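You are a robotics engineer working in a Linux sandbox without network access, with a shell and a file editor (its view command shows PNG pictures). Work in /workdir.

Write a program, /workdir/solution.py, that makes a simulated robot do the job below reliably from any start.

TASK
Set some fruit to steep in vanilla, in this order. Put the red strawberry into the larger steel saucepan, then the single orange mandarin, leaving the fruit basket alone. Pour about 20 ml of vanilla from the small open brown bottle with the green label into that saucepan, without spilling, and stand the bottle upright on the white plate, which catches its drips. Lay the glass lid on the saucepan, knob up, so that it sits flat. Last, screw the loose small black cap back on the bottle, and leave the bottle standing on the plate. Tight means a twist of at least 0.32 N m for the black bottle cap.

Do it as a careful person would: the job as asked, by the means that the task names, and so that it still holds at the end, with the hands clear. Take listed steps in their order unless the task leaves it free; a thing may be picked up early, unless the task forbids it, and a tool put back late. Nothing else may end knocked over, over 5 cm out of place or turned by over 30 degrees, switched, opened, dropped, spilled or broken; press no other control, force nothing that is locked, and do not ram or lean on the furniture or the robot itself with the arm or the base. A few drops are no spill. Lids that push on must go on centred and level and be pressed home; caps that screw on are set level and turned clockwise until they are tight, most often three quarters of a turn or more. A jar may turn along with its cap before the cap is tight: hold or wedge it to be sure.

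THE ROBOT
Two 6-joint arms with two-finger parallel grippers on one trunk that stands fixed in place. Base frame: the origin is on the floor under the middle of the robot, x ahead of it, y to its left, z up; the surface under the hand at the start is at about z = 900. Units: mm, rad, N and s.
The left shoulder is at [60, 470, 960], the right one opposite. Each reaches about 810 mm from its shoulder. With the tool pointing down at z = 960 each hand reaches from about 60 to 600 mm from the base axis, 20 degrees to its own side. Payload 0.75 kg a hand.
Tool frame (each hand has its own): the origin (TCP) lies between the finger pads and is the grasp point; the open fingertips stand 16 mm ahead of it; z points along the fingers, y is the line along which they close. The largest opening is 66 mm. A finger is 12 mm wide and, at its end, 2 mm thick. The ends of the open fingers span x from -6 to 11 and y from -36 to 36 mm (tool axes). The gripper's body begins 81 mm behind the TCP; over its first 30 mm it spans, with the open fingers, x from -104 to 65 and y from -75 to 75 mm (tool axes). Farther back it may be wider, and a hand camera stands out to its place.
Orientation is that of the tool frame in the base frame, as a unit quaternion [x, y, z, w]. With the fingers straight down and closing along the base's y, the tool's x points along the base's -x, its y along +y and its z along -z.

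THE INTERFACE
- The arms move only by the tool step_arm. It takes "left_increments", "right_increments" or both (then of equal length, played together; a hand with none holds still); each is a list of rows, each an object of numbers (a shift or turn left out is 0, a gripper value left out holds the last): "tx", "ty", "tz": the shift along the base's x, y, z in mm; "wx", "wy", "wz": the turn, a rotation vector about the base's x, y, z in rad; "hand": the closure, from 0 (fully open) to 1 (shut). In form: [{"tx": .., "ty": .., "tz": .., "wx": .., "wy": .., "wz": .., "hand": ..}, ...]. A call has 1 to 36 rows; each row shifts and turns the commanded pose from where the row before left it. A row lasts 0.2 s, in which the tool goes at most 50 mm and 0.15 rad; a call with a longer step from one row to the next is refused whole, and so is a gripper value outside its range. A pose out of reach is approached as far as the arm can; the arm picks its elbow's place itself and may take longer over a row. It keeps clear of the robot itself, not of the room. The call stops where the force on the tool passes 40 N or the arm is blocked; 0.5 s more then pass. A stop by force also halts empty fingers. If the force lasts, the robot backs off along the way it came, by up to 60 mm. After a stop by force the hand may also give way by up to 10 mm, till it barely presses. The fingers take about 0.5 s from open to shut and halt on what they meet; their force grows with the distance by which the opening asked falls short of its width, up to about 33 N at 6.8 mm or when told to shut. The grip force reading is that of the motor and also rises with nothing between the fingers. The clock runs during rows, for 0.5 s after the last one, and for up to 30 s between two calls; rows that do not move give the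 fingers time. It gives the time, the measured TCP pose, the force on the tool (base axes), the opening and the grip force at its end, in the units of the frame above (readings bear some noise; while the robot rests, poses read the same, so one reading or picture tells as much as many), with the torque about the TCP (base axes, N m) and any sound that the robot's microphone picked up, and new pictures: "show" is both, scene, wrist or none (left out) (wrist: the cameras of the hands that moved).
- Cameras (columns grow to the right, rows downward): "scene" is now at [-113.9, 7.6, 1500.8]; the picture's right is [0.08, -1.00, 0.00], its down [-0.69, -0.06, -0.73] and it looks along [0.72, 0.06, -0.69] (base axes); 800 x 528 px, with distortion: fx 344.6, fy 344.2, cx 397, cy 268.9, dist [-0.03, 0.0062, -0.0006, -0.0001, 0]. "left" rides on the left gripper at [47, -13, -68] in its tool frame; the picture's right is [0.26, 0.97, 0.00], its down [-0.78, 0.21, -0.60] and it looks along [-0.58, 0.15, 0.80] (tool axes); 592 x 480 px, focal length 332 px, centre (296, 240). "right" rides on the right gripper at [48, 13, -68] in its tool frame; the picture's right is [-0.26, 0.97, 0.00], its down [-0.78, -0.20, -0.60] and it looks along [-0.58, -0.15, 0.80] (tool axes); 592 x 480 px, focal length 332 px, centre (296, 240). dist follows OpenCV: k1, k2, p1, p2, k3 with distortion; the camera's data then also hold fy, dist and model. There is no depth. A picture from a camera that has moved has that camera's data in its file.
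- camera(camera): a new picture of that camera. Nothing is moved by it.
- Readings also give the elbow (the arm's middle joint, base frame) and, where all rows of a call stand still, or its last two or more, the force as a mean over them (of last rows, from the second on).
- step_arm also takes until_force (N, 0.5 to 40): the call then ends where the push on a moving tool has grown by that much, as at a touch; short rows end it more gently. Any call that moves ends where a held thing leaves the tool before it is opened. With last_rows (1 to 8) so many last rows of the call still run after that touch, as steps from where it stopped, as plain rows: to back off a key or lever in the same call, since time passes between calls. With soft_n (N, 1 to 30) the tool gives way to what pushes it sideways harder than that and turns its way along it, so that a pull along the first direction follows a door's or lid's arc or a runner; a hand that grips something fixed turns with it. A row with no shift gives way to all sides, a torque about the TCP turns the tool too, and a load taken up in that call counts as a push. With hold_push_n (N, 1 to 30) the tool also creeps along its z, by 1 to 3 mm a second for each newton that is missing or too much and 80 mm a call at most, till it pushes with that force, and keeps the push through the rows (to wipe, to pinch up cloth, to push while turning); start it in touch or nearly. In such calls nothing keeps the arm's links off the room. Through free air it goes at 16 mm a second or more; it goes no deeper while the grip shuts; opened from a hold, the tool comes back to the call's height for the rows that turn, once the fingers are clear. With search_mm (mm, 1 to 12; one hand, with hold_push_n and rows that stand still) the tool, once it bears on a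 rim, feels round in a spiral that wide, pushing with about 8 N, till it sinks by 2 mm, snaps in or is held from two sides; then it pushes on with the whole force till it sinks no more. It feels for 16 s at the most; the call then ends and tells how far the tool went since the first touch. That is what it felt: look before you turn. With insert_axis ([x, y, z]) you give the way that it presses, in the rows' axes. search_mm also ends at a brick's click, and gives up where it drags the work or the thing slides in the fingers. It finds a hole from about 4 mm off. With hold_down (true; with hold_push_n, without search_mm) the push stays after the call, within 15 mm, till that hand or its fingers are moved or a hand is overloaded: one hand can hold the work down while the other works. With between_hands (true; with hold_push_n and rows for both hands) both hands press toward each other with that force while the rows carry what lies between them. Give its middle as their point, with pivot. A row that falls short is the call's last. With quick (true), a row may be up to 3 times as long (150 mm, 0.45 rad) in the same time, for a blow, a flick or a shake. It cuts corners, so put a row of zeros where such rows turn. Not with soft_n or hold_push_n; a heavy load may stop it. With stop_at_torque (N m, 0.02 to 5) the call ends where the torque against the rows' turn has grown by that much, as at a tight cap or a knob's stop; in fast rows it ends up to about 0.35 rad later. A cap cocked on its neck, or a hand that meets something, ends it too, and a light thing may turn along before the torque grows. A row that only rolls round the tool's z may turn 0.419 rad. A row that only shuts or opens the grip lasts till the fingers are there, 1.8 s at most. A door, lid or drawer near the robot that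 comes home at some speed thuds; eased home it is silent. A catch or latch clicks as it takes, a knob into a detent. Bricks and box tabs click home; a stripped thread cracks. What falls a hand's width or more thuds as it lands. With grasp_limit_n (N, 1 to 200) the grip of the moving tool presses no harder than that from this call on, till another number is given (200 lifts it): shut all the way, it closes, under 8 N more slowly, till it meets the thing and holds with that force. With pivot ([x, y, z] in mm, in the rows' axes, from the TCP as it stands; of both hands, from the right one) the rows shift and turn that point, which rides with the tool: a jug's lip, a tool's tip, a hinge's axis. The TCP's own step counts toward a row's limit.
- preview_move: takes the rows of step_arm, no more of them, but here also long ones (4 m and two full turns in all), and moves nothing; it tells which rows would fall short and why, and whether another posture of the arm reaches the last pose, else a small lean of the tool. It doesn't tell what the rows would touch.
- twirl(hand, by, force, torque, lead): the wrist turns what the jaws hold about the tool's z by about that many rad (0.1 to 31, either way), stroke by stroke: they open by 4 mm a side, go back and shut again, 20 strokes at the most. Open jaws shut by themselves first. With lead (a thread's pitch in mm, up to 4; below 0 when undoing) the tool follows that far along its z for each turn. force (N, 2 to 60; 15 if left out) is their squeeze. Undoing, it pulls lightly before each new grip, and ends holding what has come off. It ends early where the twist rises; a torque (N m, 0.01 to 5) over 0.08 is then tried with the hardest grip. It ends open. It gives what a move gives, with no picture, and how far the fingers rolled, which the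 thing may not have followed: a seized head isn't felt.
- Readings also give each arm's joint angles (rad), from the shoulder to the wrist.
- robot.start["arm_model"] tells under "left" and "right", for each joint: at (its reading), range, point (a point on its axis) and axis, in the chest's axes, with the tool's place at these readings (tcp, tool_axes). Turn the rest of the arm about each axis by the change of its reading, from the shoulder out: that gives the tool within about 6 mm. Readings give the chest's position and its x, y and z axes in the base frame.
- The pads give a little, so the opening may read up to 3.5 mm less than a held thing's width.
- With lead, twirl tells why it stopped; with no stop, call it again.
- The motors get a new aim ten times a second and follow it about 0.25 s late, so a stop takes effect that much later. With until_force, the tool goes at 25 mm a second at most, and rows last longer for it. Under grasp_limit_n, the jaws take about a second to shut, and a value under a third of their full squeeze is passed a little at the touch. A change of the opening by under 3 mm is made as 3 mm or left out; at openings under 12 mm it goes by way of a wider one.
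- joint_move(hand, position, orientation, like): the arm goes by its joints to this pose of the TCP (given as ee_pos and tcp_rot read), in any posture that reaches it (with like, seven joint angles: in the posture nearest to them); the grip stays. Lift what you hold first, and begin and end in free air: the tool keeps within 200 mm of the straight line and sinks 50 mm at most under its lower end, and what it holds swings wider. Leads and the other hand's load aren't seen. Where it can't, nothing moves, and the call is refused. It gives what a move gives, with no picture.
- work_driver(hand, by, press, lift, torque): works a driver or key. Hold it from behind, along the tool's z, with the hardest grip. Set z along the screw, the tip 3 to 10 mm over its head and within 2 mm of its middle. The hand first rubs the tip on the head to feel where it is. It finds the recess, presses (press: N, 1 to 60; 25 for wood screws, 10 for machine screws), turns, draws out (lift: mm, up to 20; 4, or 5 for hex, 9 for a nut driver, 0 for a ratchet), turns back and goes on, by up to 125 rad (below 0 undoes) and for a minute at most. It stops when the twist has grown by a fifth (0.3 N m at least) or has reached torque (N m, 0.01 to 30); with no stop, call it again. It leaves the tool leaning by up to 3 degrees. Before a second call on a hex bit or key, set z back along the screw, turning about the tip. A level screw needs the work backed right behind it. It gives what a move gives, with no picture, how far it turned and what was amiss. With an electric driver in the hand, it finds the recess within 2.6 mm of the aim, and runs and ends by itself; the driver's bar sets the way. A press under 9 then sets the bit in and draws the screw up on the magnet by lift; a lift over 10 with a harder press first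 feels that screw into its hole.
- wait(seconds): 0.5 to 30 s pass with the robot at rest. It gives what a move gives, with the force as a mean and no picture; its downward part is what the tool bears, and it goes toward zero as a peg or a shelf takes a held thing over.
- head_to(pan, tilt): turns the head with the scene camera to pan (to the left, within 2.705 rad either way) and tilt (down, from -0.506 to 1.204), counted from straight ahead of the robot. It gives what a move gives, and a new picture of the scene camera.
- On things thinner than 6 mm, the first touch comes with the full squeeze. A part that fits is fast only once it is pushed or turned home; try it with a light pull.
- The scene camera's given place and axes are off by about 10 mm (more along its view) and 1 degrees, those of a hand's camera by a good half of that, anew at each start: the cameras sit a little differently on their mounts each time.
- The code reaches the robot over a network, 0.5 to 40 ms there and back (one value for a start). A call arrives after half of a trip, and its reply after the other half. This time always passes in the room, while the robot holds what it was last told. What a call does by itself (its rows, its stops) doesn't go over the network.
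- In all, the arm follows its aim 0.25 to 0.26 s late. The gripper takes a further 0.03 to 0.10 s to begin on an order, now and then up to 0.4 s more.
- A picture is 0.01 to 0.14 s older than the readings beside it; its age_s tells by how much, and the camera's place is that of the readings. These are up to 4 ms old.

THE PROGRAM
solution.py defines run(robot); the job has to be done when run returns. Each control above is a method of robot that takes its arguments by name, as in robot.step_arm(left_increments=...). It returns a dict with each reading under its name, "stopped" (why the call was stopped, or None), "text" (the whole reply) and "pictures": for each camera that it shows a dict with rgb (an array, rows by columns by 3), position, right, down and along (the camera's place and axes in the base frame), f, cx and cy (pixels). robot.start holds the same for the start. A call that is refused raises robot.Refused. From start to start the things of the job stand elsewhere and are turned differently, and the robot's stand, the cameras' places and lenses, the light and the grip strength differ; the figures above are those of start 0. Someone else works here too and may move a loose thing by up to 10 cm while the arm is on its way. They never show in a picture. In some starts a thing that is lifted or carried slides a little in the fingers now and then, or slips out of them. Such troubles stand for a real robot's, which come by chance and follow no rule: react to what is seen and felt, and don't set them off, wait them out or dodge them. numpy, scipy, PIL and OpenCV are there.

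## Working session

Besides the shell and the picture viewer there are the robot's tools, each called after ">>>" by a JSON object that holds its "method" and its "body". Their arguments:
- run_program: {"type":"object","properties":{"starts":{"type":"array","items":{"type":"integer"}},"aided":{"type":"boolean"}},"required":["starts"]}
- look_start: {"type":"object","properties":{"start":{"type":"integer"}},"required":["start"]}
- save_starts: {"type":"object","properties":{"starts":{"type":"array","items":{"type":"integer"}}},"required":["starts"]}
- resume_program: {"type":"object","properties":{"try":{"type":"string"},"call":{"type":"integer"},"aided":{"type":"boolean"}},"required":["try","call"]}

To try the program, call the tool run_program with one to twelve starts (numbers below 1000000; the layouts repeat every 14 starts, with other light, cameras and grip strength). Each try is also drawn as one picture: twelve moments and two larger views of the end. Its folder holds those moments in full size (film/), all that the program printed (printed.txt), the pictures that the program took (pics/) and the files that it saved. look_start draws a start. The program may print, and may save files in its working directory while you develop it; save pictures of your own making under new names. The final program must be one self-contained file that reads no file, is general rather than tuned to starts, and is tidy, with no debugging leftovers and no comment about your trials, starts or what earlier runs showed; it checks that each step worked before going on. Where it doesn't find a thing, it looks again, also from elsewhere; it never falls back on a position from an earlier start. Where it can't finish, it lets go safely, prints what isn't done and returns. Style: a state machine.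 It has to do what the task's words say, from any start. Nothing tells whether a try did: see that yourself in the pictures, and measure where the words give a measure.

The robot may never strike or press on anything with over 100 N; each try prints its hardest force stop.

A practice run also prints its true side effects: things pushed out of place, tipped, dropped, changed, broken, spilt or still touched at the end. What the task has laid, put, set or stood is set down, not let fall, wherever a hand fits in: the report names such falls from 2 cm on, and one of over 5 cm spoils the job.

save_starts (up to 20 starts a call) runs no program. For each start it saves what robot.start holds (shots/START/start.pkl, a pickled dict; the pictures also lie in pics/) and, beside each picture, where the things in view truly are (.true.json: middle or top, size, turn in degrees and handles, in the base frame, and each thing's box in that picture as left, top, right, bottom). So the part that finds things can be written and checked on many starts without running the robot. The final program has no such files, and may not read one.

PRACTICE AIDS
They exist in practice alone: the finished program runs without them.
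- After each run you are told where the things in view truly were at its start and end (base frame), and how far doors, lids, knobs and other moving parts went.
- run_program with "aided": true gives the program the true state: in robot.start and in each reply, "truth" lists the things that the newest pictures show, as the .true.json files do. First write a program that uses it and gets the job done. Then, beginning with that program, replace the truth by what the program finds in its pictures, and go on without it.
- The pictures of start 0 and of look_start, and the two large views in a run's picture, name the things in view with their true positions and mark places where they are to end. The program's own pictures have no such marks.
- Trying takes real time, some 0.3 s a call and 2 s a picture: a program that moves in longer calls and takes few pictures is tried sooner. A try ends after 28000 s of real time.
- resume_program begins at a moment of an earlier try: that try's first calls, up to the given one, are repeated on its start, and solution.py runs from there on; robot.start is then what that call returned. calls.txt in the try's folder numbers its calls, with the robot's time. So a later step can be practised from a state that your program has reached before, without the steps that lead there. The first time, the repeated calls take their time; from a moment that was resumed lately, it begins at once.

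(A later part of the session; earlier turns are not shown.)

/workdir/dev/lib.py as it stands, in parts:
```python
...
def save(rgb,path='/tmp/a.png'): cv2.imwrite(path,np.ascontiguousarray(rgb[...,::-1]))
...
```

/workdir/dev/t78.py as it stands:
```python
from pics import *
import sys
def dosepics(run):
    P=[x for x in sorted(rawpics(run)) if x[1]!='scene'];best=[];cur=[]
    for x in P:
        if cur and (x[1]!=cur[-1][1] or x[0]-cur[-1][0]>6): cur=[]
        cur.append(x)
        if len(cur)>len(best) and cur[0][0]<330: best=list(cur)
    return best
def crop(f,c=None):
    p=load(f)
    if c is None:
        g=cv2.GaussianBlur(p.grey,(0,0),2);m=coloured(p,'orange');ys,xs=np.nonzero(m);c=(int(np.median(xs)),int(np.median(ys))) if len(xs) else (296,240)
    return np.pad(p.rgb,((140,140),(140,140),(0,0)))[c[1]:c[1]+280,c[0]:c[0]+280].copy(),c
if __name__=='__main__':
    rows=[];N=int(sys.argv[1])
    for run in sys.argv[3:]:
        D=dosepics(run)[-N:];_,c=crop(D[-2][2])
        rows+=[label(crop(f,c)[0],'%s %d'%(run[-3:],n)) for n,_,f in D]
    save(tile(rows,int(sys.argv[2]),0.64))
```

>>> {"method": "run_program", "body": {"starts": [130,131,132,133,134,135,136,137,138,139]}}

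```text
start 130: the program ran to its end; ended at 710 s after 491 calls; force stops 0; side effects: none; picture: runs/063_start130/film.png
truly, at the start (base frame, mm): strawberry middle [427.0, -158.0, 922.0], turned -178.0 degrees; saucepan middle [693.0, 30.0, 949.0], turned 0.0 degrees; mandarin middle [580.0, 200.0, 923.0], turned -90.0 degrees; vanilla extract bottle middle [509.0, -198.0, 962.0], turned -155.0 degrees; side plate middle [395.0, -10.0, 910.0], turned -90.0 degrees; saucepan lid middle [441.0, 251.0, 929.0], turned 87.0 degrees; silicone spatula middle [430.0, 500.0, 906.0], turned -90.0 degrees; black bottle cap middle [395.0, -62.0, 914.0], turned -90.0 degrees
truly, at the end (base frame, mm): strawberry middle [563.0, 35.0, 921.0], turned -137.0 degrees; saucepan middle [658.0, 45.0, 949.0], turned -4.0 degrees; mandarin middle [533.0, 76.0, 934.0], turned -56.0 degrees; vanilla extract bottle middle [393.0, -10.0, 968.0], turned -132.0 degrees; side plate middle [395.0, -11.0, 910.0], turned -90.0 degrees; saucepan lid middle [575.0, 50.0, 1015.0], turned 164.0 degrees; silicone spatula middle [430.0, 500.0, 906.0], turned -90.0 degrees; ramekin middle [650.0, -410.0, 923.0], turned -90.0 degrees; hob power key middle [644.0, 505.0, 903.0], slid to -0.0 (shut 0.0, open 2.0); hob plus key middle [644.0, 542.0, 903.0], slid to -0.0 (shut 0.0, open 2.0); hob minus key middle [644.0, 570.0, 903.0], slid to -0.0 (shut 0.0, open 2.0); whisk middle [730.0, -290.0, 927.0], turned 3.0 degrees; back right ring key middle [644.0, 607.0, 903.0], slid to -0.0 (shut 0.0, open 2.0); black bottle cap middle [393.0, -10.0, 1025.0], turned -97.0 degrees
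truly, parts that move: hob power key slides from 0 (shut) to 2 (open) mm: -0 at the start, -0 to -0 on the way, -0 at the end; hob plus key slides from 0 (shut) to 2 (open) mm: -0 at the start, -0 to -0 on the way, -0 at the end; hob minus key slides from 0 (shut) to 2 (open) mm: -0 at the start, -0 to -0 on the way, -0 at the end; back right ring key slides from 0 (shut) to 2 (open) mm: -0 at the start, -0 to -0 on the way, -0 at the end; top baking drawer slides from 0 (shut) to 380 (open) mm: 0 at the start, 0 to 0 on the way, 0 at the end; front right ring key slides from 0 (shut) to 2 (open) mm: -0 at the start, -0 to -0 on the way, -0 at the end; dial turns from 0 (shut) to 355 (open) degrees: 0 at the start, 0 to 0 on the way, 0 at the end; second baking drawer slides from 0 (shut) to 380 (open) mm: 0 at the start, 0 to 0 on the way, 0 at the end
Done, with about 21 ml poured.

start 131: the program ran to its end; ended at 566 s after 395 calls; force stops 0; side effects: none; picture: runs/063_start131/film.png
truly, at the start (base frame, mm): strawberry middle [297.0, -224.0, 922.0], turned -14.0 degrees; saucepan middle [693.0, 30.0, 949.0], turned 0.0 degrees; mandarin middle [563.0, 228.0, 923.0], turned -78.0 degrees; vanilla extract bottle middle [460.0, -255.0, 962.0], turned -167.0 degrees; side plate middle [373.0, -12.0, 910.0], turned 4.0 degrees; saucepan lid middle [383.0, 231.0, 929.0], turned 80.0 degrees; silicone spatula middle [430.0, 500.0, 906.0], turned -90.0 degrees; black bottle cap middle [425.0, -8.0, 914.0], turned 4.0 degrees; hob power key middle [644.0, 505.0, 903.0], slid to -0.0 (shut 0.0, open 2.0); hob plus key middle [644.0, 542.0, 903.0], slid to -0.0 (shut 0.0, open 2.0); hob minus key middle [644.0, 570.0, 903.0], slid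 to -0.0 (shut 0.0, open 2.0); back right ring key middle [644.0, 607.0, 903.0], slid to -0.0 (shut 0.0, open 2.0)
truly, at the end (base frame, mm): strawberry middle [520.0, 69.0, 921.0], turned 40.0 degrees; saucepan middle [654.0, 41.0, 949.0], turned -6.0 degrees; mandarin middle [562.0, 97.0, 927.0], turned 171.0 degrees; vanilla extract bottle middle [372.0, -13.0, 968.0], turned -151.0 degrees; side plate middle [373.0, -12.0, 910.0], turned 4.0 degrees; saucepan lid middle [572.0, 48.0, 1015.0], turned 0.0 degrees; silicone spatula middle [430.0, 500.0, 906.0], turned -90.0 degrees; ramekin middle [650.0, -410.0, 923.0], turned -90.0 degrees; hob power key middle [644.0, 505.0, 903.0], slid to -0.0 (shut 0.0, open 2.0); hob plus key middle [644.0, 542.0, 903.0], slid to -0.0 (shut 0.0, open 2.0); hob minus key middle [644.0, 570.0, 903.0], slid to -0.0 (shut 0.0, open 2.0); back right ring key middle [644.0, 607.0, 903.0], slid to -0.0 (shut 0.0, open 2.0); black bottle cap middle [372.0, -13.0, 1025.0], turned -87.0 degrees; whisk middle [730.0, -290.0, 927.0], turned 3.0 degrees; top baking drawer middle [495.0, 365.0, 756.0], slid to 0.0 (shut 0.0, open 380.0); front right ring key middle [644.0, 633.0, 903.0], slid to -0.0 (shut 0.0, open 2.0)
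truly, parts that move: hob power key slides from 0 (shut) to 2 (open) mm: -0 at the start, -0 to -0 on the way, -0 at the end; hob plus key slides from 0 (shut) to 2 (open) mm: -0 at the start, -0 to -0 on the way, -0 at the end; hob minus key slides from 0 (shut) to 2 (open) mm: -0 at the start, -0 to -0 on the way, -0 at the end; back right ring key slides from 0 (shut) to 2 (open) mm: -0 at the start, -0 to -0 on the way, -0 at the end; top baking drawer slides from 0 (shut) to 380 (open) mm: 0 at the start, 0 to 0 on the way, 0 at the end; front right ring key slides from 0 (shut) to 2 (open) mm: -0 at the start, -0 to -0 on the way, -0 at the end; back left ring key slides from 0 (shut) to 2 (open) mm: -0 at the start, -0 to -0 on the way, -0 at the end; dial turns from 0 (shut) to 355 (open) degrees: 0 at the start, 0 to 0 on the way, 0 at the end
Done, with about 20 ml poured.

start 132: the program ran to its end; ended at 578 s after 410 calls; force stops 2, the hardest at 40 N; side effects: none; picture: runs/063_start132/film.png
truly, at the start (base frame, mm): strawberry middle [356.0, -222.0, 922.0], turned -83.0 degrees; saucepan middle [693.0, 80.0, 949.0], turned 0.0 degrees; mandarin middle [555.0, 316.0, 923.0], turned -46.0 degrees; vanilla extract bottle middle [525.0, -216.0, 962.0], turned 75.0 degrees; side plate middle [360.0, 42.0, 910.0], turned 92.0 degrees; saucepan lid middle [387.0, 278.0, 929.0], turned -170.0 degrees; silicone spatula middle [430.0, 550.0, 906.0], turned -90.0 degrees; hob power key middle [644.0, 555.0, 903.0], slid to -0.0 (shut 0.0, open 2.0); ramekin middle [650.0, -360.0, 923.0], turned -90.0 degrees; hob plus key middle [644.0, 592.0, 903.0], slid to -0.0 (shut 0.0, open 2.0); top baking drawer middle [495.0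, 415.0, 756.0], slid to 0.0 (shut 0.0, open 380.0); black bottle cap middle [358.0, 94.0, 914.0], turned 92.0 degrees
truly, at the end (base frame, mm): strawberry middle [539.0, 76.0, 921.0], turned 167.0 degrees; saucepan middle [665.0, 112.0, 949.0], turned -1.0 degrees; mandarin middle [565.0, 131.0, 935.0], turned 21.0 degrees; vanilla extract bottle middle [359.0, 41.0, 968.0], turned 100.0 degrees; side plate middle [360.0, 42.0, 910.0], turned 92.0 degrees; saucepan lid middle [581.0, 114.0, 1016.0], turned 170.0 degrees; silicone spatula middle [430.0, 550.0, 906.0], turned -90.0 degrees; ramekin middle [650.0, -360.0, 923.0], turned -90.0 degrees; black bottle cap middle [359.0, 41.0, 1025.0], turned -86.0 degrees; top baking drawer middle [495.0, 415.0, 756.0], slid to 0.0 (shut 0.0, open 380.0); measuring cup middle [704.0, 303.0, 928.0], turned -125.0 degrees
truly, parts that move: hob power key slides from 0 (shut) to 2 (open) mm: -0 at the start, -0 to -0 on the way, -0 at the end; hob plus key slides from 0 (shut) to 2 (open) mm: -0 at the start, -0 to -0 on the way, -0 at the end; top baking drawer slides from 0 (shut) to 380 (open) mm: 0 at the start, 0 to 0 on the way, 0 at the end; dial turns from 0 (shut) to 355 (open) degrees: 0 at the start, 0 to 0 on the way, 0 at the end; hob minus key slides from 0 (shut) to 2 (open) mm: -0 at the start, -0 to -0 on the way, -0 at the end; second baking drawer slides from 0 (shut) to 380 (open) mm: 0 at the start, 0 to 0 on the way, 0 at the end
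draw_pan: the pan is not where it was
Done, with about 20 ml poured.

start 133: the program ran to its end; ended at 355 s after 212 calls; force stops 0; side effects: strawberry was dropped, not set down; strawberry was let fall 14 cm into its place; picture: runs/063_start133/film.png
truly, at the start (base frame, mm): strawberry middle [330.0, -232.0, 922.0], turned 114.0 degrees; saucepan middle [698.0, 15.0, 949.0], turned -1.0 degrees; mandarin middle [556.0, 245.0, 923.0], turned 94.0 degrees; vanilla extract bottle middle [470.0, -316.0, 962.0], turned 145.0 degrees; side plate middle [377.0, -18.0, 910.0], turned 177.0 degrees; saucepan lid middle [400.0, 228.0, 929.0], turned -4.0 degrees; silicone spatula middle [430.0, 500.0, 906.0], turned -90.0 degrees; black bottle cap middle [325.0, -15.0, 914.0], turned 177.0 degrees
truly, at the end (base frame, mm): strawberry middle [775.0, 186.0, 916.0], turned 65.0 degrees; saucepan middle [665.0, 44.0, 949.0], turned 0.0 degrees; mandarin middle [556.0, 245.0, 923.0], turned 94.0 degrees; vanilla extract bottle middle [470.0, -316.0, 962.0], turned 145.0 degrees; side plate middle [377.0, -18.0, 910.0], turned 177.0 degrees; saucepan lid middle [400.0, 228.0, 929.0], turned -4.0 degrees; silicone spatula middle [430.0, 500.0, 906.0], turned -90.0 degrees; ramekin middle [650.0, -410.0, 923.0], turned -90.0 degrees; hob plus key middle [644.0, 542.0, 903.0], slid to -0.0 (shut 0.0, open 2.0); whisk middle [730.0, -290.0, 927.0], turned 3.0 degrees; top baking drawer middle [495.0, 365.0, 756.0], slid to 0.0 (shut 0.0, open 380.0); front right ring key middle [644.0, 633.0, 903.0], slid to -0.0 (shut 0.0, open 2.0)
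truly, parts that move: hob power key slides from 0 (shut) to 2 (open) mm: -0 at the start, -0 to -0 on the way, -0 at the end; hob plus key slides from 0 (shut) to 2 (open) mm: -0 at the start, -0 to -0 on the way, -0 at the end; hob minus key slides from 0 (shut) to 2 (open) mm: -0 at the start, -0 to -0 on the way, -0 at the end; top baking drawer slides from 0 (shut) to 380 (open) mm: 0 at the start, 0 to 0 on the way, 0 at the end; front right ring key slides from 0 (shut) to 2 (open) mm: -0 at the start, -0 to -0 on the way, -0 at the end; dial turns from 0 (shut) to 355 (open) degrees: 0 at the start, 0 to 0 on the way, 0 at the end; front left ring key slides from 0 (shut) to 2 (open) mm: -0 at the start, -0 to -0 on the way, -0 at the end; back right ring key slides from 0 (shut) to 2 (open) mm: -0 at the start, -0 to -0 on the way, -0 at the end
draw_pan: the pan is not where it was
lower_fruit: the left arm was stopped: stopped in row 6 (left hand): the held thing left the tool; the commanded pose is now the measured one
take_fruit: the strawberry is not where it was
take_fruit: the strawberry is not where it was
lower_fruit: the left arm was stopped: stopped in row 12 (left hand): the held thing left the tool; the commanded pose is now the measured one
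take_fruit: the strawberry is out of reach
take_fruit: the strawberry is out of reach
take_fruit: the strawberry is out of reach
take_fruit: the strawberry is out of reach
Not done: put the strawberry into the saucepan; put the mandarin into the saucepan; pour the vanilla; stand the bottle on the plate; lay the lid on the saucepan; screw the cap on; leave the bottle on the plate.

start 134: the program ran to its end; ended at 576 s after 427 calls; force stops 0; side effects: none; picture: runs/063_start134/film.png
truly, at the start (base frame, mm): strawberry middle [424.0, -285.0, 922.0], turned -128.0 degrees; saucepan middle [693.0, -20.0, 949.0], turned 0.0 degrees; mandarin middle [569.0, 125.0, 923.0], turned 4.0 degrees; vanilla extract bottle middle [541.0, -335.0, 962.0], turned 170.0 degrees; side plate middle [373.0, -114.0, 910.0], turned 18.0 degrees; saucepan lid middle [390.0, 205.0, 929.0], turned 176.0 degrees; silicone spatula middle [430.0, 450.0, 906.0], turned -90.0 degrees; black bottle cap middle [422.0, -98.0, 914.0], turned 18.0 degrees
truly, at the end (base frame, mm): saucepan middle [652.0, -31.0, 949.0], turned 5.0 degrees; mandarin middle [545.0, -7.0, 934.0], turned 13.0 degrees; vanilla extract bottle middle [374.0, -113.0, 968.0], turned -162.0 degrees; side plate middle [373.0, -114.0, 910.0], turned 18.0 degrees; saucepan lid middle [568.0, -37.0, 1016.0], turned -104.0 degrees; silicone spatula middle [430.0, 450.0, 906.0], turned -90.0 degrees; black bottle cap middle [374.0, -113.0, 1025.0], turned -173.0 degrees; ramekin middle [650.0, -460.0, 923.0], turned -90.0 degrees; top baking drawer middle [495.0, 315.0, 756.0], slid to 0.0 (shut 0.0, open 380.0); whisk middle [730.0, -340.0, 927.0], turned 3.0 degrees
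truly, parts that move: hob power key slides from 0 (shut) to 2 (open) mm: -0 at the start, -0 to -0 on the way, -0 at the end; hob plus key slides from 0 (shut) to 2 (open) mm: -0 at the start, -0 to -0 on the way, -0 at the end; hob minus key slides from 0 (shut) to 2 (open) mm: -0 at the start, -0 to -0 on the way, -0 at the end; top baking drawer slides from 0 (shut) to 380 (open) mm: 0 at the start, 0 to 0 on the way, 0 at the end; dial turns from 0 (shut) to 355 (open) degrees: 0 at the start, 0 to 0 on the way, 0 at the end; second baking drawer slides from 0 (shut) to 380 (open) mm: 0 at the start, 0 to 0 on the way, 0 at the end
Done, with about 22 ml poured.

start 135: the program ran to its end; ended at 639 s after 445 calls; force stops 13, the hardest at 40 N; side effects: none; picture: runs/063_start135/film.png
truly, at the start (base frame, mm): strawberry middle [294.0, -306.0, 922.0], turned -5.0 degrees; saucepan middle [693.0, -20.0, 949.0], turned 0.0 degrees; mandarin middle [563.0, 222.0, 923.0], turned 162.0 degrees; vanilla extract bottle middle [545.0, -209.0, 962.0], turned -132.0 degrees; side plate middle [395.0, -60.0, 910.0], turned -90.0 degrees; saucepan lid middle [362.0, 186.0, 929.0], turned -171.0 degrees; silicone spatula middle [430.0, 450.0, 906.0], turned -90.0 degrees; ramekin middle [650.0, -460.0, 923.0], turned -90.0 degrees; hob power key middle [644.0, 455.0, 903.0], slid to -0.0 (shut 0.0, open 2.0); hob plus key middle [644.0, 492.0, 903.0], slid to -0.0 (shut 0.0, open 2.0); hob minus key middle [644.0, 520.0, 903.0], slid to -0.0 (shut 0.0, open 2.0); back right ring key middle [644.0, 557.0, 903.0], slid to -0.0 (shut 0.0, open 2.0); front right ring key middle [644.0, 583.0, 903.0], slid to -0.0 (shut 0.0, open 2.0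); black bottle cap middle [395.0, -112.0, 914.0], turned -90.0 degrees
truly, at the end (base frame, mm): saucepan middle [663.0, -39.0, 949.0], turned 6.0 degrees; mandarin middle [614.0, -33.0, 928.0], turned 151.0 degrees; vanilla extract bottle middle [394.0, -61.0, 968.0], turned -124.0 degrees; side plate middle [395.0, -60.0, 910.0], turned -90.0 degrees; saucepan lid middle [580.0, -48.0, 1015.0], turned 163.0 degrees; silicone spatula middle [430.0, 450.0, 906.0], turned -90.0 degrees; hob power key middle [644.0, 455.0, 903.0], slid to -0.0 (shut 0.0, open 2.0); black bottle cap middle [394.0, -61.0, 1025.0], turned -96.0 degrees; hob plus key middle [644.0, 492.0, 903.0], slid to -0.0 (shut 0.0, open 2.0); ramekin middle [650.0, -460.0, 923.0], turned -90.0 degrees; hob minus key middle [644.0, 520.0, 903.0], slid to -0.0 (shut 0.0, open 2.0); back right ring key middle [644.0, 557.0, 903.0], slid to -0.0 (shut 0.0, open 2.0); front right ring key middle [644.0, 583.0, 903.0], slid to -0.0 (shut 0.0, open 2.0); back left ring key middle [644.0, 609.0, 903.0], slid to -0.0 (shut 0.0, open 2.0); whisk middle [730.0, -340.0, 927.0], turned 3.0 degrees; top baking drawer middle [495.0, 315.0, 756.0], slid to 0.0 (shut 0.0, open 380.0)
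truly, parts that move: hob power key slides from 0 (shut) to 2 (open) mm: -0 at the start, -0 to -0 on the way, -0 at the end; hob plus key slides from 0 (shut) to 2 (open) mm: -0 at the start, -0 to -0 on the way, -0 at the end; hob minus key slides from 0 (shut) to 2 (open) mm: -0 at the start, -0 to -0 on the way, -0 at the end; back right ring key slides from 0 (shut) to 2 (open) mm: -0 at the start, -0 to -0 on the way, -0 at the end; front right ring key slides from 0 (shut) to 2 (open) mm: -0 at the start, -0 to -0 on the way, -0 at the end; back left ring key slides from 0 (shut) to 2 (open) mm: -0 at the start, -0 to -0 on the way, -0 at the end; front left ring key slides from 0 (shut) to 2 (open) mm: -0 at the start, -0 to -0 on the way, -0 at the end; top baking drawer slides from 0 (shut) to 380 (open) mm: 0 at the start, 0 to 0 on the way, 0 at the end
Done, with about 18 ml poured.

start 136: the program ran to its end; ended at 667 s after 437 calls; force stops 0; side effects: none; picture: runs/063_start136/film.png
truly, at the start (base frame, mm): strawberry middle [452.0, -222.0, 922.0], turned 25.0 degrees; saucepan middle [693.0, 30.0, 949.0], turned 0.0 degrees; mandarin middle [560.0, 188.0, 923.0], turned 16.0 degrees; vanilla extract bottle middle [529.0, -199.0, 962.0], turned 172.0 degrees; side plate middle [395.0, -10.0, 910.0], turned -90.0 degrees; saucepan lid middle [365.0, 228.0, 929.0], turned 87.0 degrees; silicone spatula middle [430.0, 500.0, 906.0], turned -90.0 degrees; black bottle cap middle [395.0, -62.0, 914.0], turned -90.0 degrees
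truly, at the end (base frame, mm): strawberry middle [625.0, 66.0, 921.0], turned -108.0 degrees; saucepan middle [654.0, 44.0, 949.0], turned -5.0 degrees; mandarin middle [590.0, 25.0, 928.0], turned 39.0 degrees; vanilla extract bottle middle [396.0, -10.0, 968.0], turned -165.0 degrees; side plate middle [395.0, -10.0, 910.0], turned -91.0 degrees; saucepan lid middle [571.0, 52.0, 1015.0], turned 9.0 degrees; silicone spatula middle [430.0, 500.0, 906.0], turned -90.0 degrees; ramekin middle [650.0, -410.0, 923.0], turned -90.0 degrees; black bottle cap middle [396.0, -10.0, 1025.0], turned -87.0 degrees; whisk middle [730.0, -290.0, 927.0], turned 3.0 degrees; top baking drawer middle [495.0, 365.0, 756.0], slid to 0.0 (shut 0.0, open 380.0)
truly, parts that move: hob power key slides from 0 (shut) to 2 (open) mm: -0 at the start, -0 to -0 on the way, -0 at the end; hob plus key slides from 0 (shut) to 2 (open) mm: -0 at the start, -0 to -0 on the way, -0 at the end; top baking drawer slides from 0 (shut) to 380 (open) mm: 0 at the start, 0 to 0 on the way, 0 at the end; dial turns from 0 (shut) to 355 (open) degrees: 0 at the start, 0 to 0 on the way, 0 at the end; back right ring key slides from 0 (shut) to 2 (open) mm: -0 at the start, -0 to -0 on the way, -0 at the end; second baking drawer slides from 0 (shut) to 380 (open) mm: 0 at the start, 0 to 0 on the way, 0 at the end; hob minus key slides from 0 (shut) to 2 (open) mm: -0 at the start, -0 to -0 on the way, -0 at the end; front right ring key slides from 0 (shut) to 2 (open) mm: -0 at the start, -0 to -0 on the way, -0 at the end
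Done, with about 18 ml poured.

start 137: the program ran to its end; ended at 597 s after 413 calls; force stops 0; side effects: none; picture: runs/063_start137/film.png
truly, at the start (base frame, mm): strawberry middle [315.0, -209.0, 922.0], turned 55.0 degrees; saucepan middle [692.0, 95.0, 949.0], turned 3.0 degrees; mandarin middle [568.0, 267.0, 923.0], turned 99.0 degrees; vanilla extract bottle middle [443.0, -152.0, 962.0], turned 158.0 degrees; side plate middle [374.0, 5.0, 910.0], turned -178.0 degrees; saucepan lid middle [403.0, 299.0, 929.0], turned 174.0 degrees; silicone spatula middle [430.0, 550.0, 906.0], turned -90.0 degrees; hob power key middle [644.0, 555.0, 903.0], slid to -0.0 (shut 0.0, open 2.0); ramekin middle [650.0, -360.0, 923.0], turned -90.0 degrees; hob plus key middle [644.0, 592.0, 903.0], slid to -0.0 (shut 0.0, open 2.0)
truly, at the end (base frame, mm): strawberry middle [545.0, 109.0, 921.0], turned 74.0 degrees; saucepan middle [681.0, 92.0, 949.0], turned -2.0 degrees; mandarin middle [617.0, 143.0, 935.0], turned -111.0 degrees; vanilla extract bottle middle [376.0, 4.0, 968.0], turned 165.0 degrees; side plate middle [375.0, 4.0, 910.0], turned -179.0 degrees; saucepan lid middle [598.0, 94.0, 1015.0], turned 88.0 degrees; silicone spatula middle [430.0, 550.0, 906.0], turned -90.0 degrees; ramekin middle [650.0, -360.0, 923.0], turned -90.0 degrees; top baking drawer middle [495.0, 415.0, 756.0], slid to 0.0 (shut 0.0, open 380.0); black bottle cap middle [376.0, 4.0, 1025.0], turned -83.0 degrees
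truly, parts that move: hob power key slides from 0 (shut) to 2 (open) mm: -0 at the start, -0 to -0 on the way, -0 at the end; hob plus key slides from 0 (shut) to 2 (open) mm: -0 at the start, -0 to -0 on the way, -0 at the end; top baking drawer slides from 0 (shut) to 380 (open) mm: 0 at the start, 0 to 0 on the way, 0 at the end; dial turns from 0 (shut) to 355 (open) degrees: 0 at the start, 0 to 0 on the way, 0 at the end; second baking drawer slides from 0 (shut) to 380 (open) mm: 0 at the start, 0 to 0 on the way, 0 at the end
Done, with about 21 ml poured.

start 138: the program ran to its end; ended at 604 s after 408 calls; force stops 0; side effects: none; picture: runs/063_start138/film.png
truly, at the start (base frame, mm): strawberry middle [413.0, -210.0, 922.0], turned -156.0 degrees; saucepan middle [693.0, 30.0, 949.0], turned 0.0 degrees; mandarin middle [551.0, 203.0, 923.0], turned 80.0 degrees; vanilla extract bottle middle [480.0, -210.0, 962.0], turned 73.0 degrees; side plate middle [371.0, -1.0, 910.0], turned 94.0 degrees; saucepan lid middle [376.0, 243.0, 929.0], turned -4.0 degrees; silicone spatula middle [430.0, 500.0, 906.0], turned -90.0 degrees; hob power key middle [644.0, 505.0, 903.0], slid to -0.0 (shut 0.0, open 2.0); ramekin middle [650.0, -410.0, 923.0], turned -90.0 degrees; hob plus key middle [644.0, 542.0, 903.0], slid to -0.0 (shut 0.0, open 2.0); hob minus key middle [644.0, 570.0, 903.0], slid to -0.0 (shut 0.0, open 2.0); back right ring key middle [644.0, 607.0, 903.0], slid to -0.0 (shut 0.0, open 2.0)
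truly, at the end (base frame, mm): strawberry middle [611.0, 8.0, 921.0], turned -172.0 degrees; saucepan middle [655.0, 44.0, 949.0], turned -4.0 degrees; mandarin middle [562.0, 1.0, 936.0], turned -78.0 degrees; vanilla extract bottle middle [370.0, -2.0, 968.0], turned 90.0 degrees; side plate middle [371.0, -1.0, 910.0], turned 94.0 degrees; saucepan lid middle [573.0, 52.0, 1016.0], turned 77.0 degrees; silicone spatula middle [430.0, 500.0, 906.0], turned -90.0 degrees; ramekin middle [650.0, -410.0, 923.0], turned -90.0 degrees; whisk middle [730.0, -290.0, 927.0], turned 3.0 degrees; black bottle cap middle [370.0, -2.0, 1025.0], turned -93.0 degrees; top baking drawer middle [495.0, 365.0, 756.0], slid to 0.0 (shut 0.0, open 380.0)
truly, parts that move: hob power key slides from 0 (shut) to 2 (open) mm: -0 at the start, -0 to -0 on the way, -0 at the end; hob plus key slides from 0 (shut) to 2 (open) mm: -0 at the start, -0 to -0 on the way, -0 at the end; hob minus key slides from 0 (shut) to 2 (open) mm: -0 at the start, -0 to -0 on the way, -0 at the end; back right ring key slides from 0 (shut) to 2 (open) mm: -0 at the start, -0 to -0 on the way, -0 at the end; top baking drawer slides from 0 (shut) to 380 (open) mm: 0 at the start, 0 to 0 on the way, 0 at the end; dial turns from 0 (shut) to 355 (open) degrees: 0 at the start, 0 to 0 on the way, 0 at the end; second baking drawer slides from 0 (shut) to 380 (open) mm: 0 at the start, 0 to 0 on the way, 0 at the end
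take_lid: the left arm was stopped: stopped in row 8 (left hand): the held thing left the tool; the commanded pose is now the measured one
Done, with about 18 ml poured.

start 139: the program ran to its end; ended at 581 s after 418 calls; force stops 0; side effects: none; picture: runs/063_start139/film.png
truly, at the start (base frame, mm): strawberry middle [369.0, -250.0, 922.0], turned 127.0 degrees; saucepan middle [693.0, 80.0, 949.0], turned 0.0 degrees; mandarin middle [569.0, 277.0, 923.0], turned 92.0 degrees; vanilla extract bottle middle [414.0, -123.0, 962.0], turned 6.0 degrees; side plate middle [393.0, 65.0, 910.0], turned -175.0 degrees; saucepan lid middle [414.0, 305.0, 929.0], turned -179.0 degrees; silicone spatula middle [430.0, 550.0, 906.0], turned -90.0 degrees; hob power key middle [644.0, 555.0, 903.0], slid to -0.0 (shut 0.0, open 2.0); ramekin middle [650.0, -360.0, 923.0], turned -90.0 degrees; hob plus key middle [644.0, 592.0, 903.0], slid to -0.0 (shut 0.0, open 2.0)
truly, at the end (base frame, mm): strawberry middle [599.0, 147.0, 921.0], turned 146.0 degrees; saucepan middle [678.0, 87.0, 949.0], turned -2.0 degrees; mandarin middle [573.0, 75.0, 934.0], turned 121.0 degrees; vanilla extract bottle middle [391.0, 66.0, 968.0], turned 55.0 degrees; side plate middle [394.0, 65.0, 910.0], turned -175.0 degrees; saucepan lid middle [594.0, 92.0, 1016.0], turned 145.0 degrees; silicone spatula middle [430.0, 550.0, 906.0], turned -90.0 degrees; black bottle cap middle [391.0, 66.0, 1025.0], turned -87.0 degrees; ramekin middle [650.0, -360.0, 923.0], turned -90.0 degrees; hob plus key middle [644.0, 592.0, 903.0], slid to -0.0 (shut 0.0, open 2.0); top baking drawer middle [495.0, 415.0, 756.0], slid to 0.0 (shut 0.0, open 380.0);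 hob minus key middle [644.0, 620.0, 903.0], slid to -0.0 (shut 0.0, open 2.0)
truly, parts that move: hob power key slides from 0 (shut) to 2 (open) mm: -0 at the start, -0 to -0 on the way, -0 at the end; hob plus key slides from 0 (shut) to 2 (open) mm: -0 at the start, -0 to -0 on the way, -0 at the end; top baking drawer slides from 0 (shut) to 380 (open) mm: 0 at the start, 0 to 0 on the way, 0 at the end; hob minus key slides from 0 (shut) to 2 (open) mm: -0 at the start, -0 to -0 on the way, -0 at the end; dial turns from 0 (shut) to 355 (open) degrees: 0 at the start, 0 to 0 on the way, 0 at the end; back right ring key slides from 0 (shut) to 2 (open) mm: -0 at the start, -0 to -0 on the way, -0 at the end; second baking drawer slides from 0 (shut) to 380 (open) mm: 0 at the start, 0 to 0 on the way, 0 at the end
Done, with about 21 ml poured.
```

```bash
cd /workdir; cmp solution.py dev/final_v4.py && echo same; ls runs | tail -12; cat runs/063_start133/printed.txt | head -80
```

```text
same
062_start128
062_start129
063_start130
063_start131
063_start132
063_start133
063_start134
063_start135
063_start136
063_start137
063_start138
063_start139
draw_pan: the pan is not where it was
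lower_fruit: the left arm was stopped: stopped in row 6 (left hand): the held thing left the tool; the commanded pose is now the measured one
take_fruit: the strawberry is not where it was
take_fruit: the strawberry is not where it was
lower_fruit: the left arm was stopped: stopped in row 12 (left hand): the held thing left the tool; the commanded pose is now the measured one
take_fruit: the strawberry is out of reach
take_fruit: the strawberry is out of reach
take_fruit: the strawberry is out of reach
take_fruit: the strawberry is out of reach
Not done: put the strawberry into the saucepan; put the mandarin into the saucepan; pour the vanilla; stand the bottle on the plate; lay the lid on the saucepan; screw the cap on; leave the bottle on the plate.
```

View /workdir/runs/063_start133/film.png

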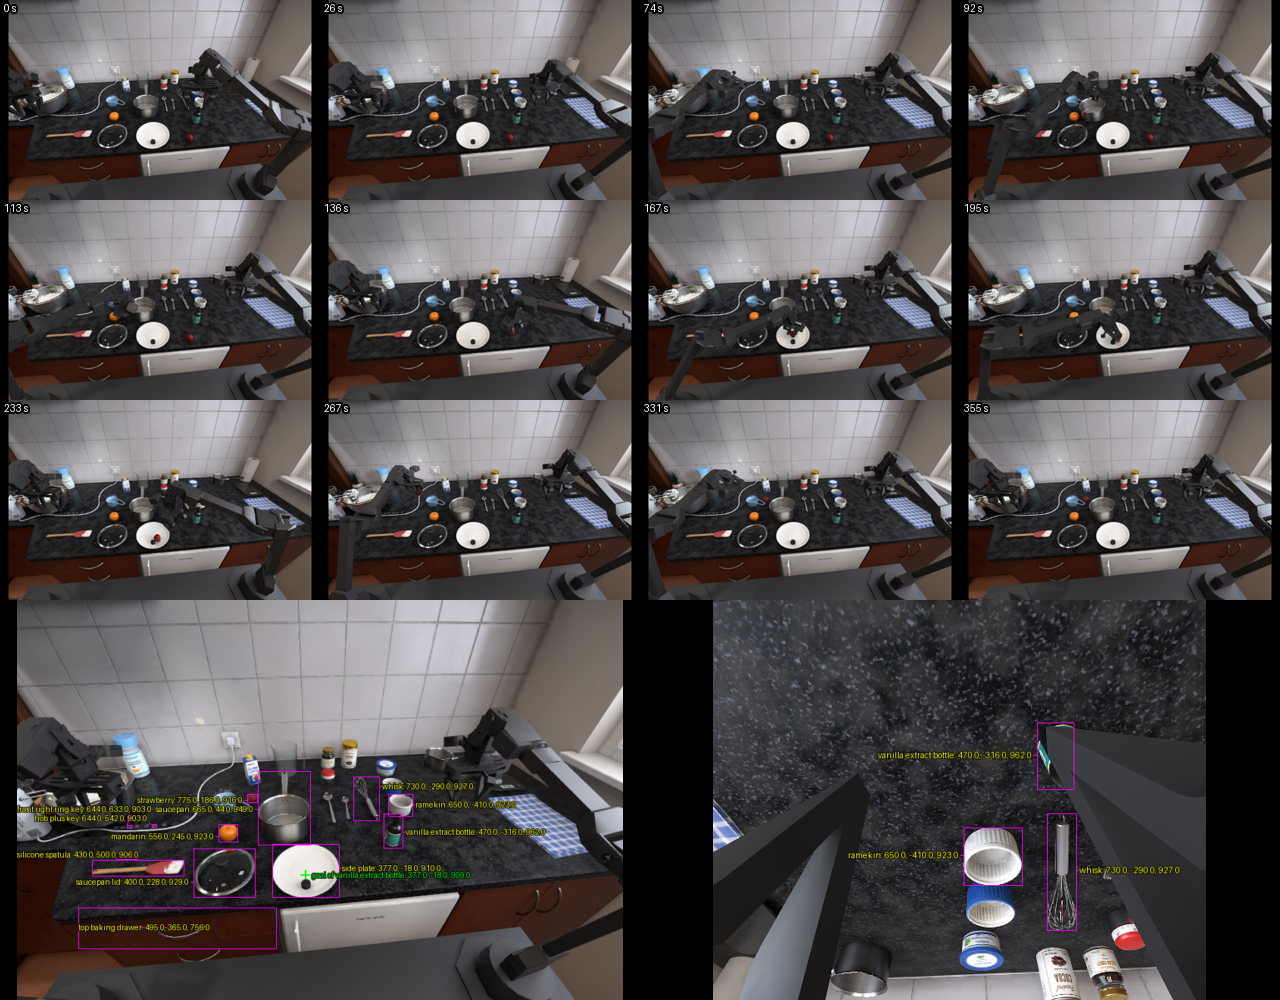

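```bash
cd /workdir; ls runs/063_start130 runs/063_start130/film; for s in 130 131 132 134 135 136 137 138 139; do echo "== $s"; cat runs/063_start$s/printed.txt; done; cat dev/t79.py; cat dev/pools.py
```

```text
runs/063_start130:
calls.txt
film
film.png
pics
printed.txt
solution.py

runs/063_start130/film:
00_0s.png
01_46s.png
02_93s.png
03_110s.png
04_151s.png
05_195s.png
06_249s.png
07_346s.png
08_445s.png
09_532s.png
10_625s.png
11_710s.png
== 130
Done, with about 21 ml poured.
== 131
Done, with about 20 ml poured.
== 132
draw_pan: the pan is not where it was
Done, with about 20 ml poured.
== 134
Done, with about 22 ml poured.
== 135
Done, with about 18 ml poured.
== 136
Done, with about 18 ml poured.
== 137
Done, with about 21 ml poured.
== 138
take_lid: the left arm was stopped: stopped in row 8 (left hand): the held thing left the tool; the commanded pose is now the measured one
Done, with about 18 ml poured.
== 139
Done, with about 21 ml poured.
from t78 import *
rows=[]
for d in sorted(glob.glob('/workdir/runs/%s_*'%sys.argv[1])):
    run=os.path.basename(d);D=dosepics(run)[-7:];_,c=crop(D[-2][2])
    rows+=[label(crop(f,c)[0],'%s %d'%(run[-3:],n)) for n,_,f in D[0::3]]
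    L=[x for x in sorted(rawpics(run)) if x[1]!='scene'][-1];rows.append(label(crop(L[2])[0],'end'))
save(tile(rows,8,0.64))
from pics import *
import sys
rows=[]
for d in sorted(sum([glob.glob('/workdir/runs/%s*'%a) for a in sys.argv[1:]],[])):
    run=os.path.basename(d);f=[x for x in rawpics(run) if x[1]!='scene'][-1];p=load(f[2])
    g=cv2.GaussianBlur(p.grey,(0,0),2);c=cv2.HoughCircles(g.astype(np.uint8),cv2.HOUGH_GRADIENT,1,300,param1=60,param2=20,minRadius=95,maxRadius=125)
    c=np.clip(c[0,0,:2].astype(int),110,[480,370]) if c is not None else (296,240)
    rows.append(label(p.rgb[c[1]-110:c[1]+110,c[0]-110:c[0]+110],run[4:]))
save(tile(rows,5 if len(rows)<11 else 6,0.9))
```

```bash
cd /workdir; python - <<'E'
from PIL import Image, ImageDraw
ss=[130,131,132,134,135,136,137,138,139]
for k,grp in enumerate([ss[:3],ss[3:6],ss[6:]]):
    W=Image.new('RGB',(1280,400*len(grp)))
    for i,s in enumerate(grp):
        im=Image.open(f'runs/063_start{s}/film.png').convert('RGB').crop((0,600,1280,1000))
        ImageDraw.Draw(im).text((20,5),str(s),fill=(255,0,0))
        W.paste(im,(0,400*i))
    W.save(f'/tmp/ends{k}.png')
E
```

```text
(no output)
```

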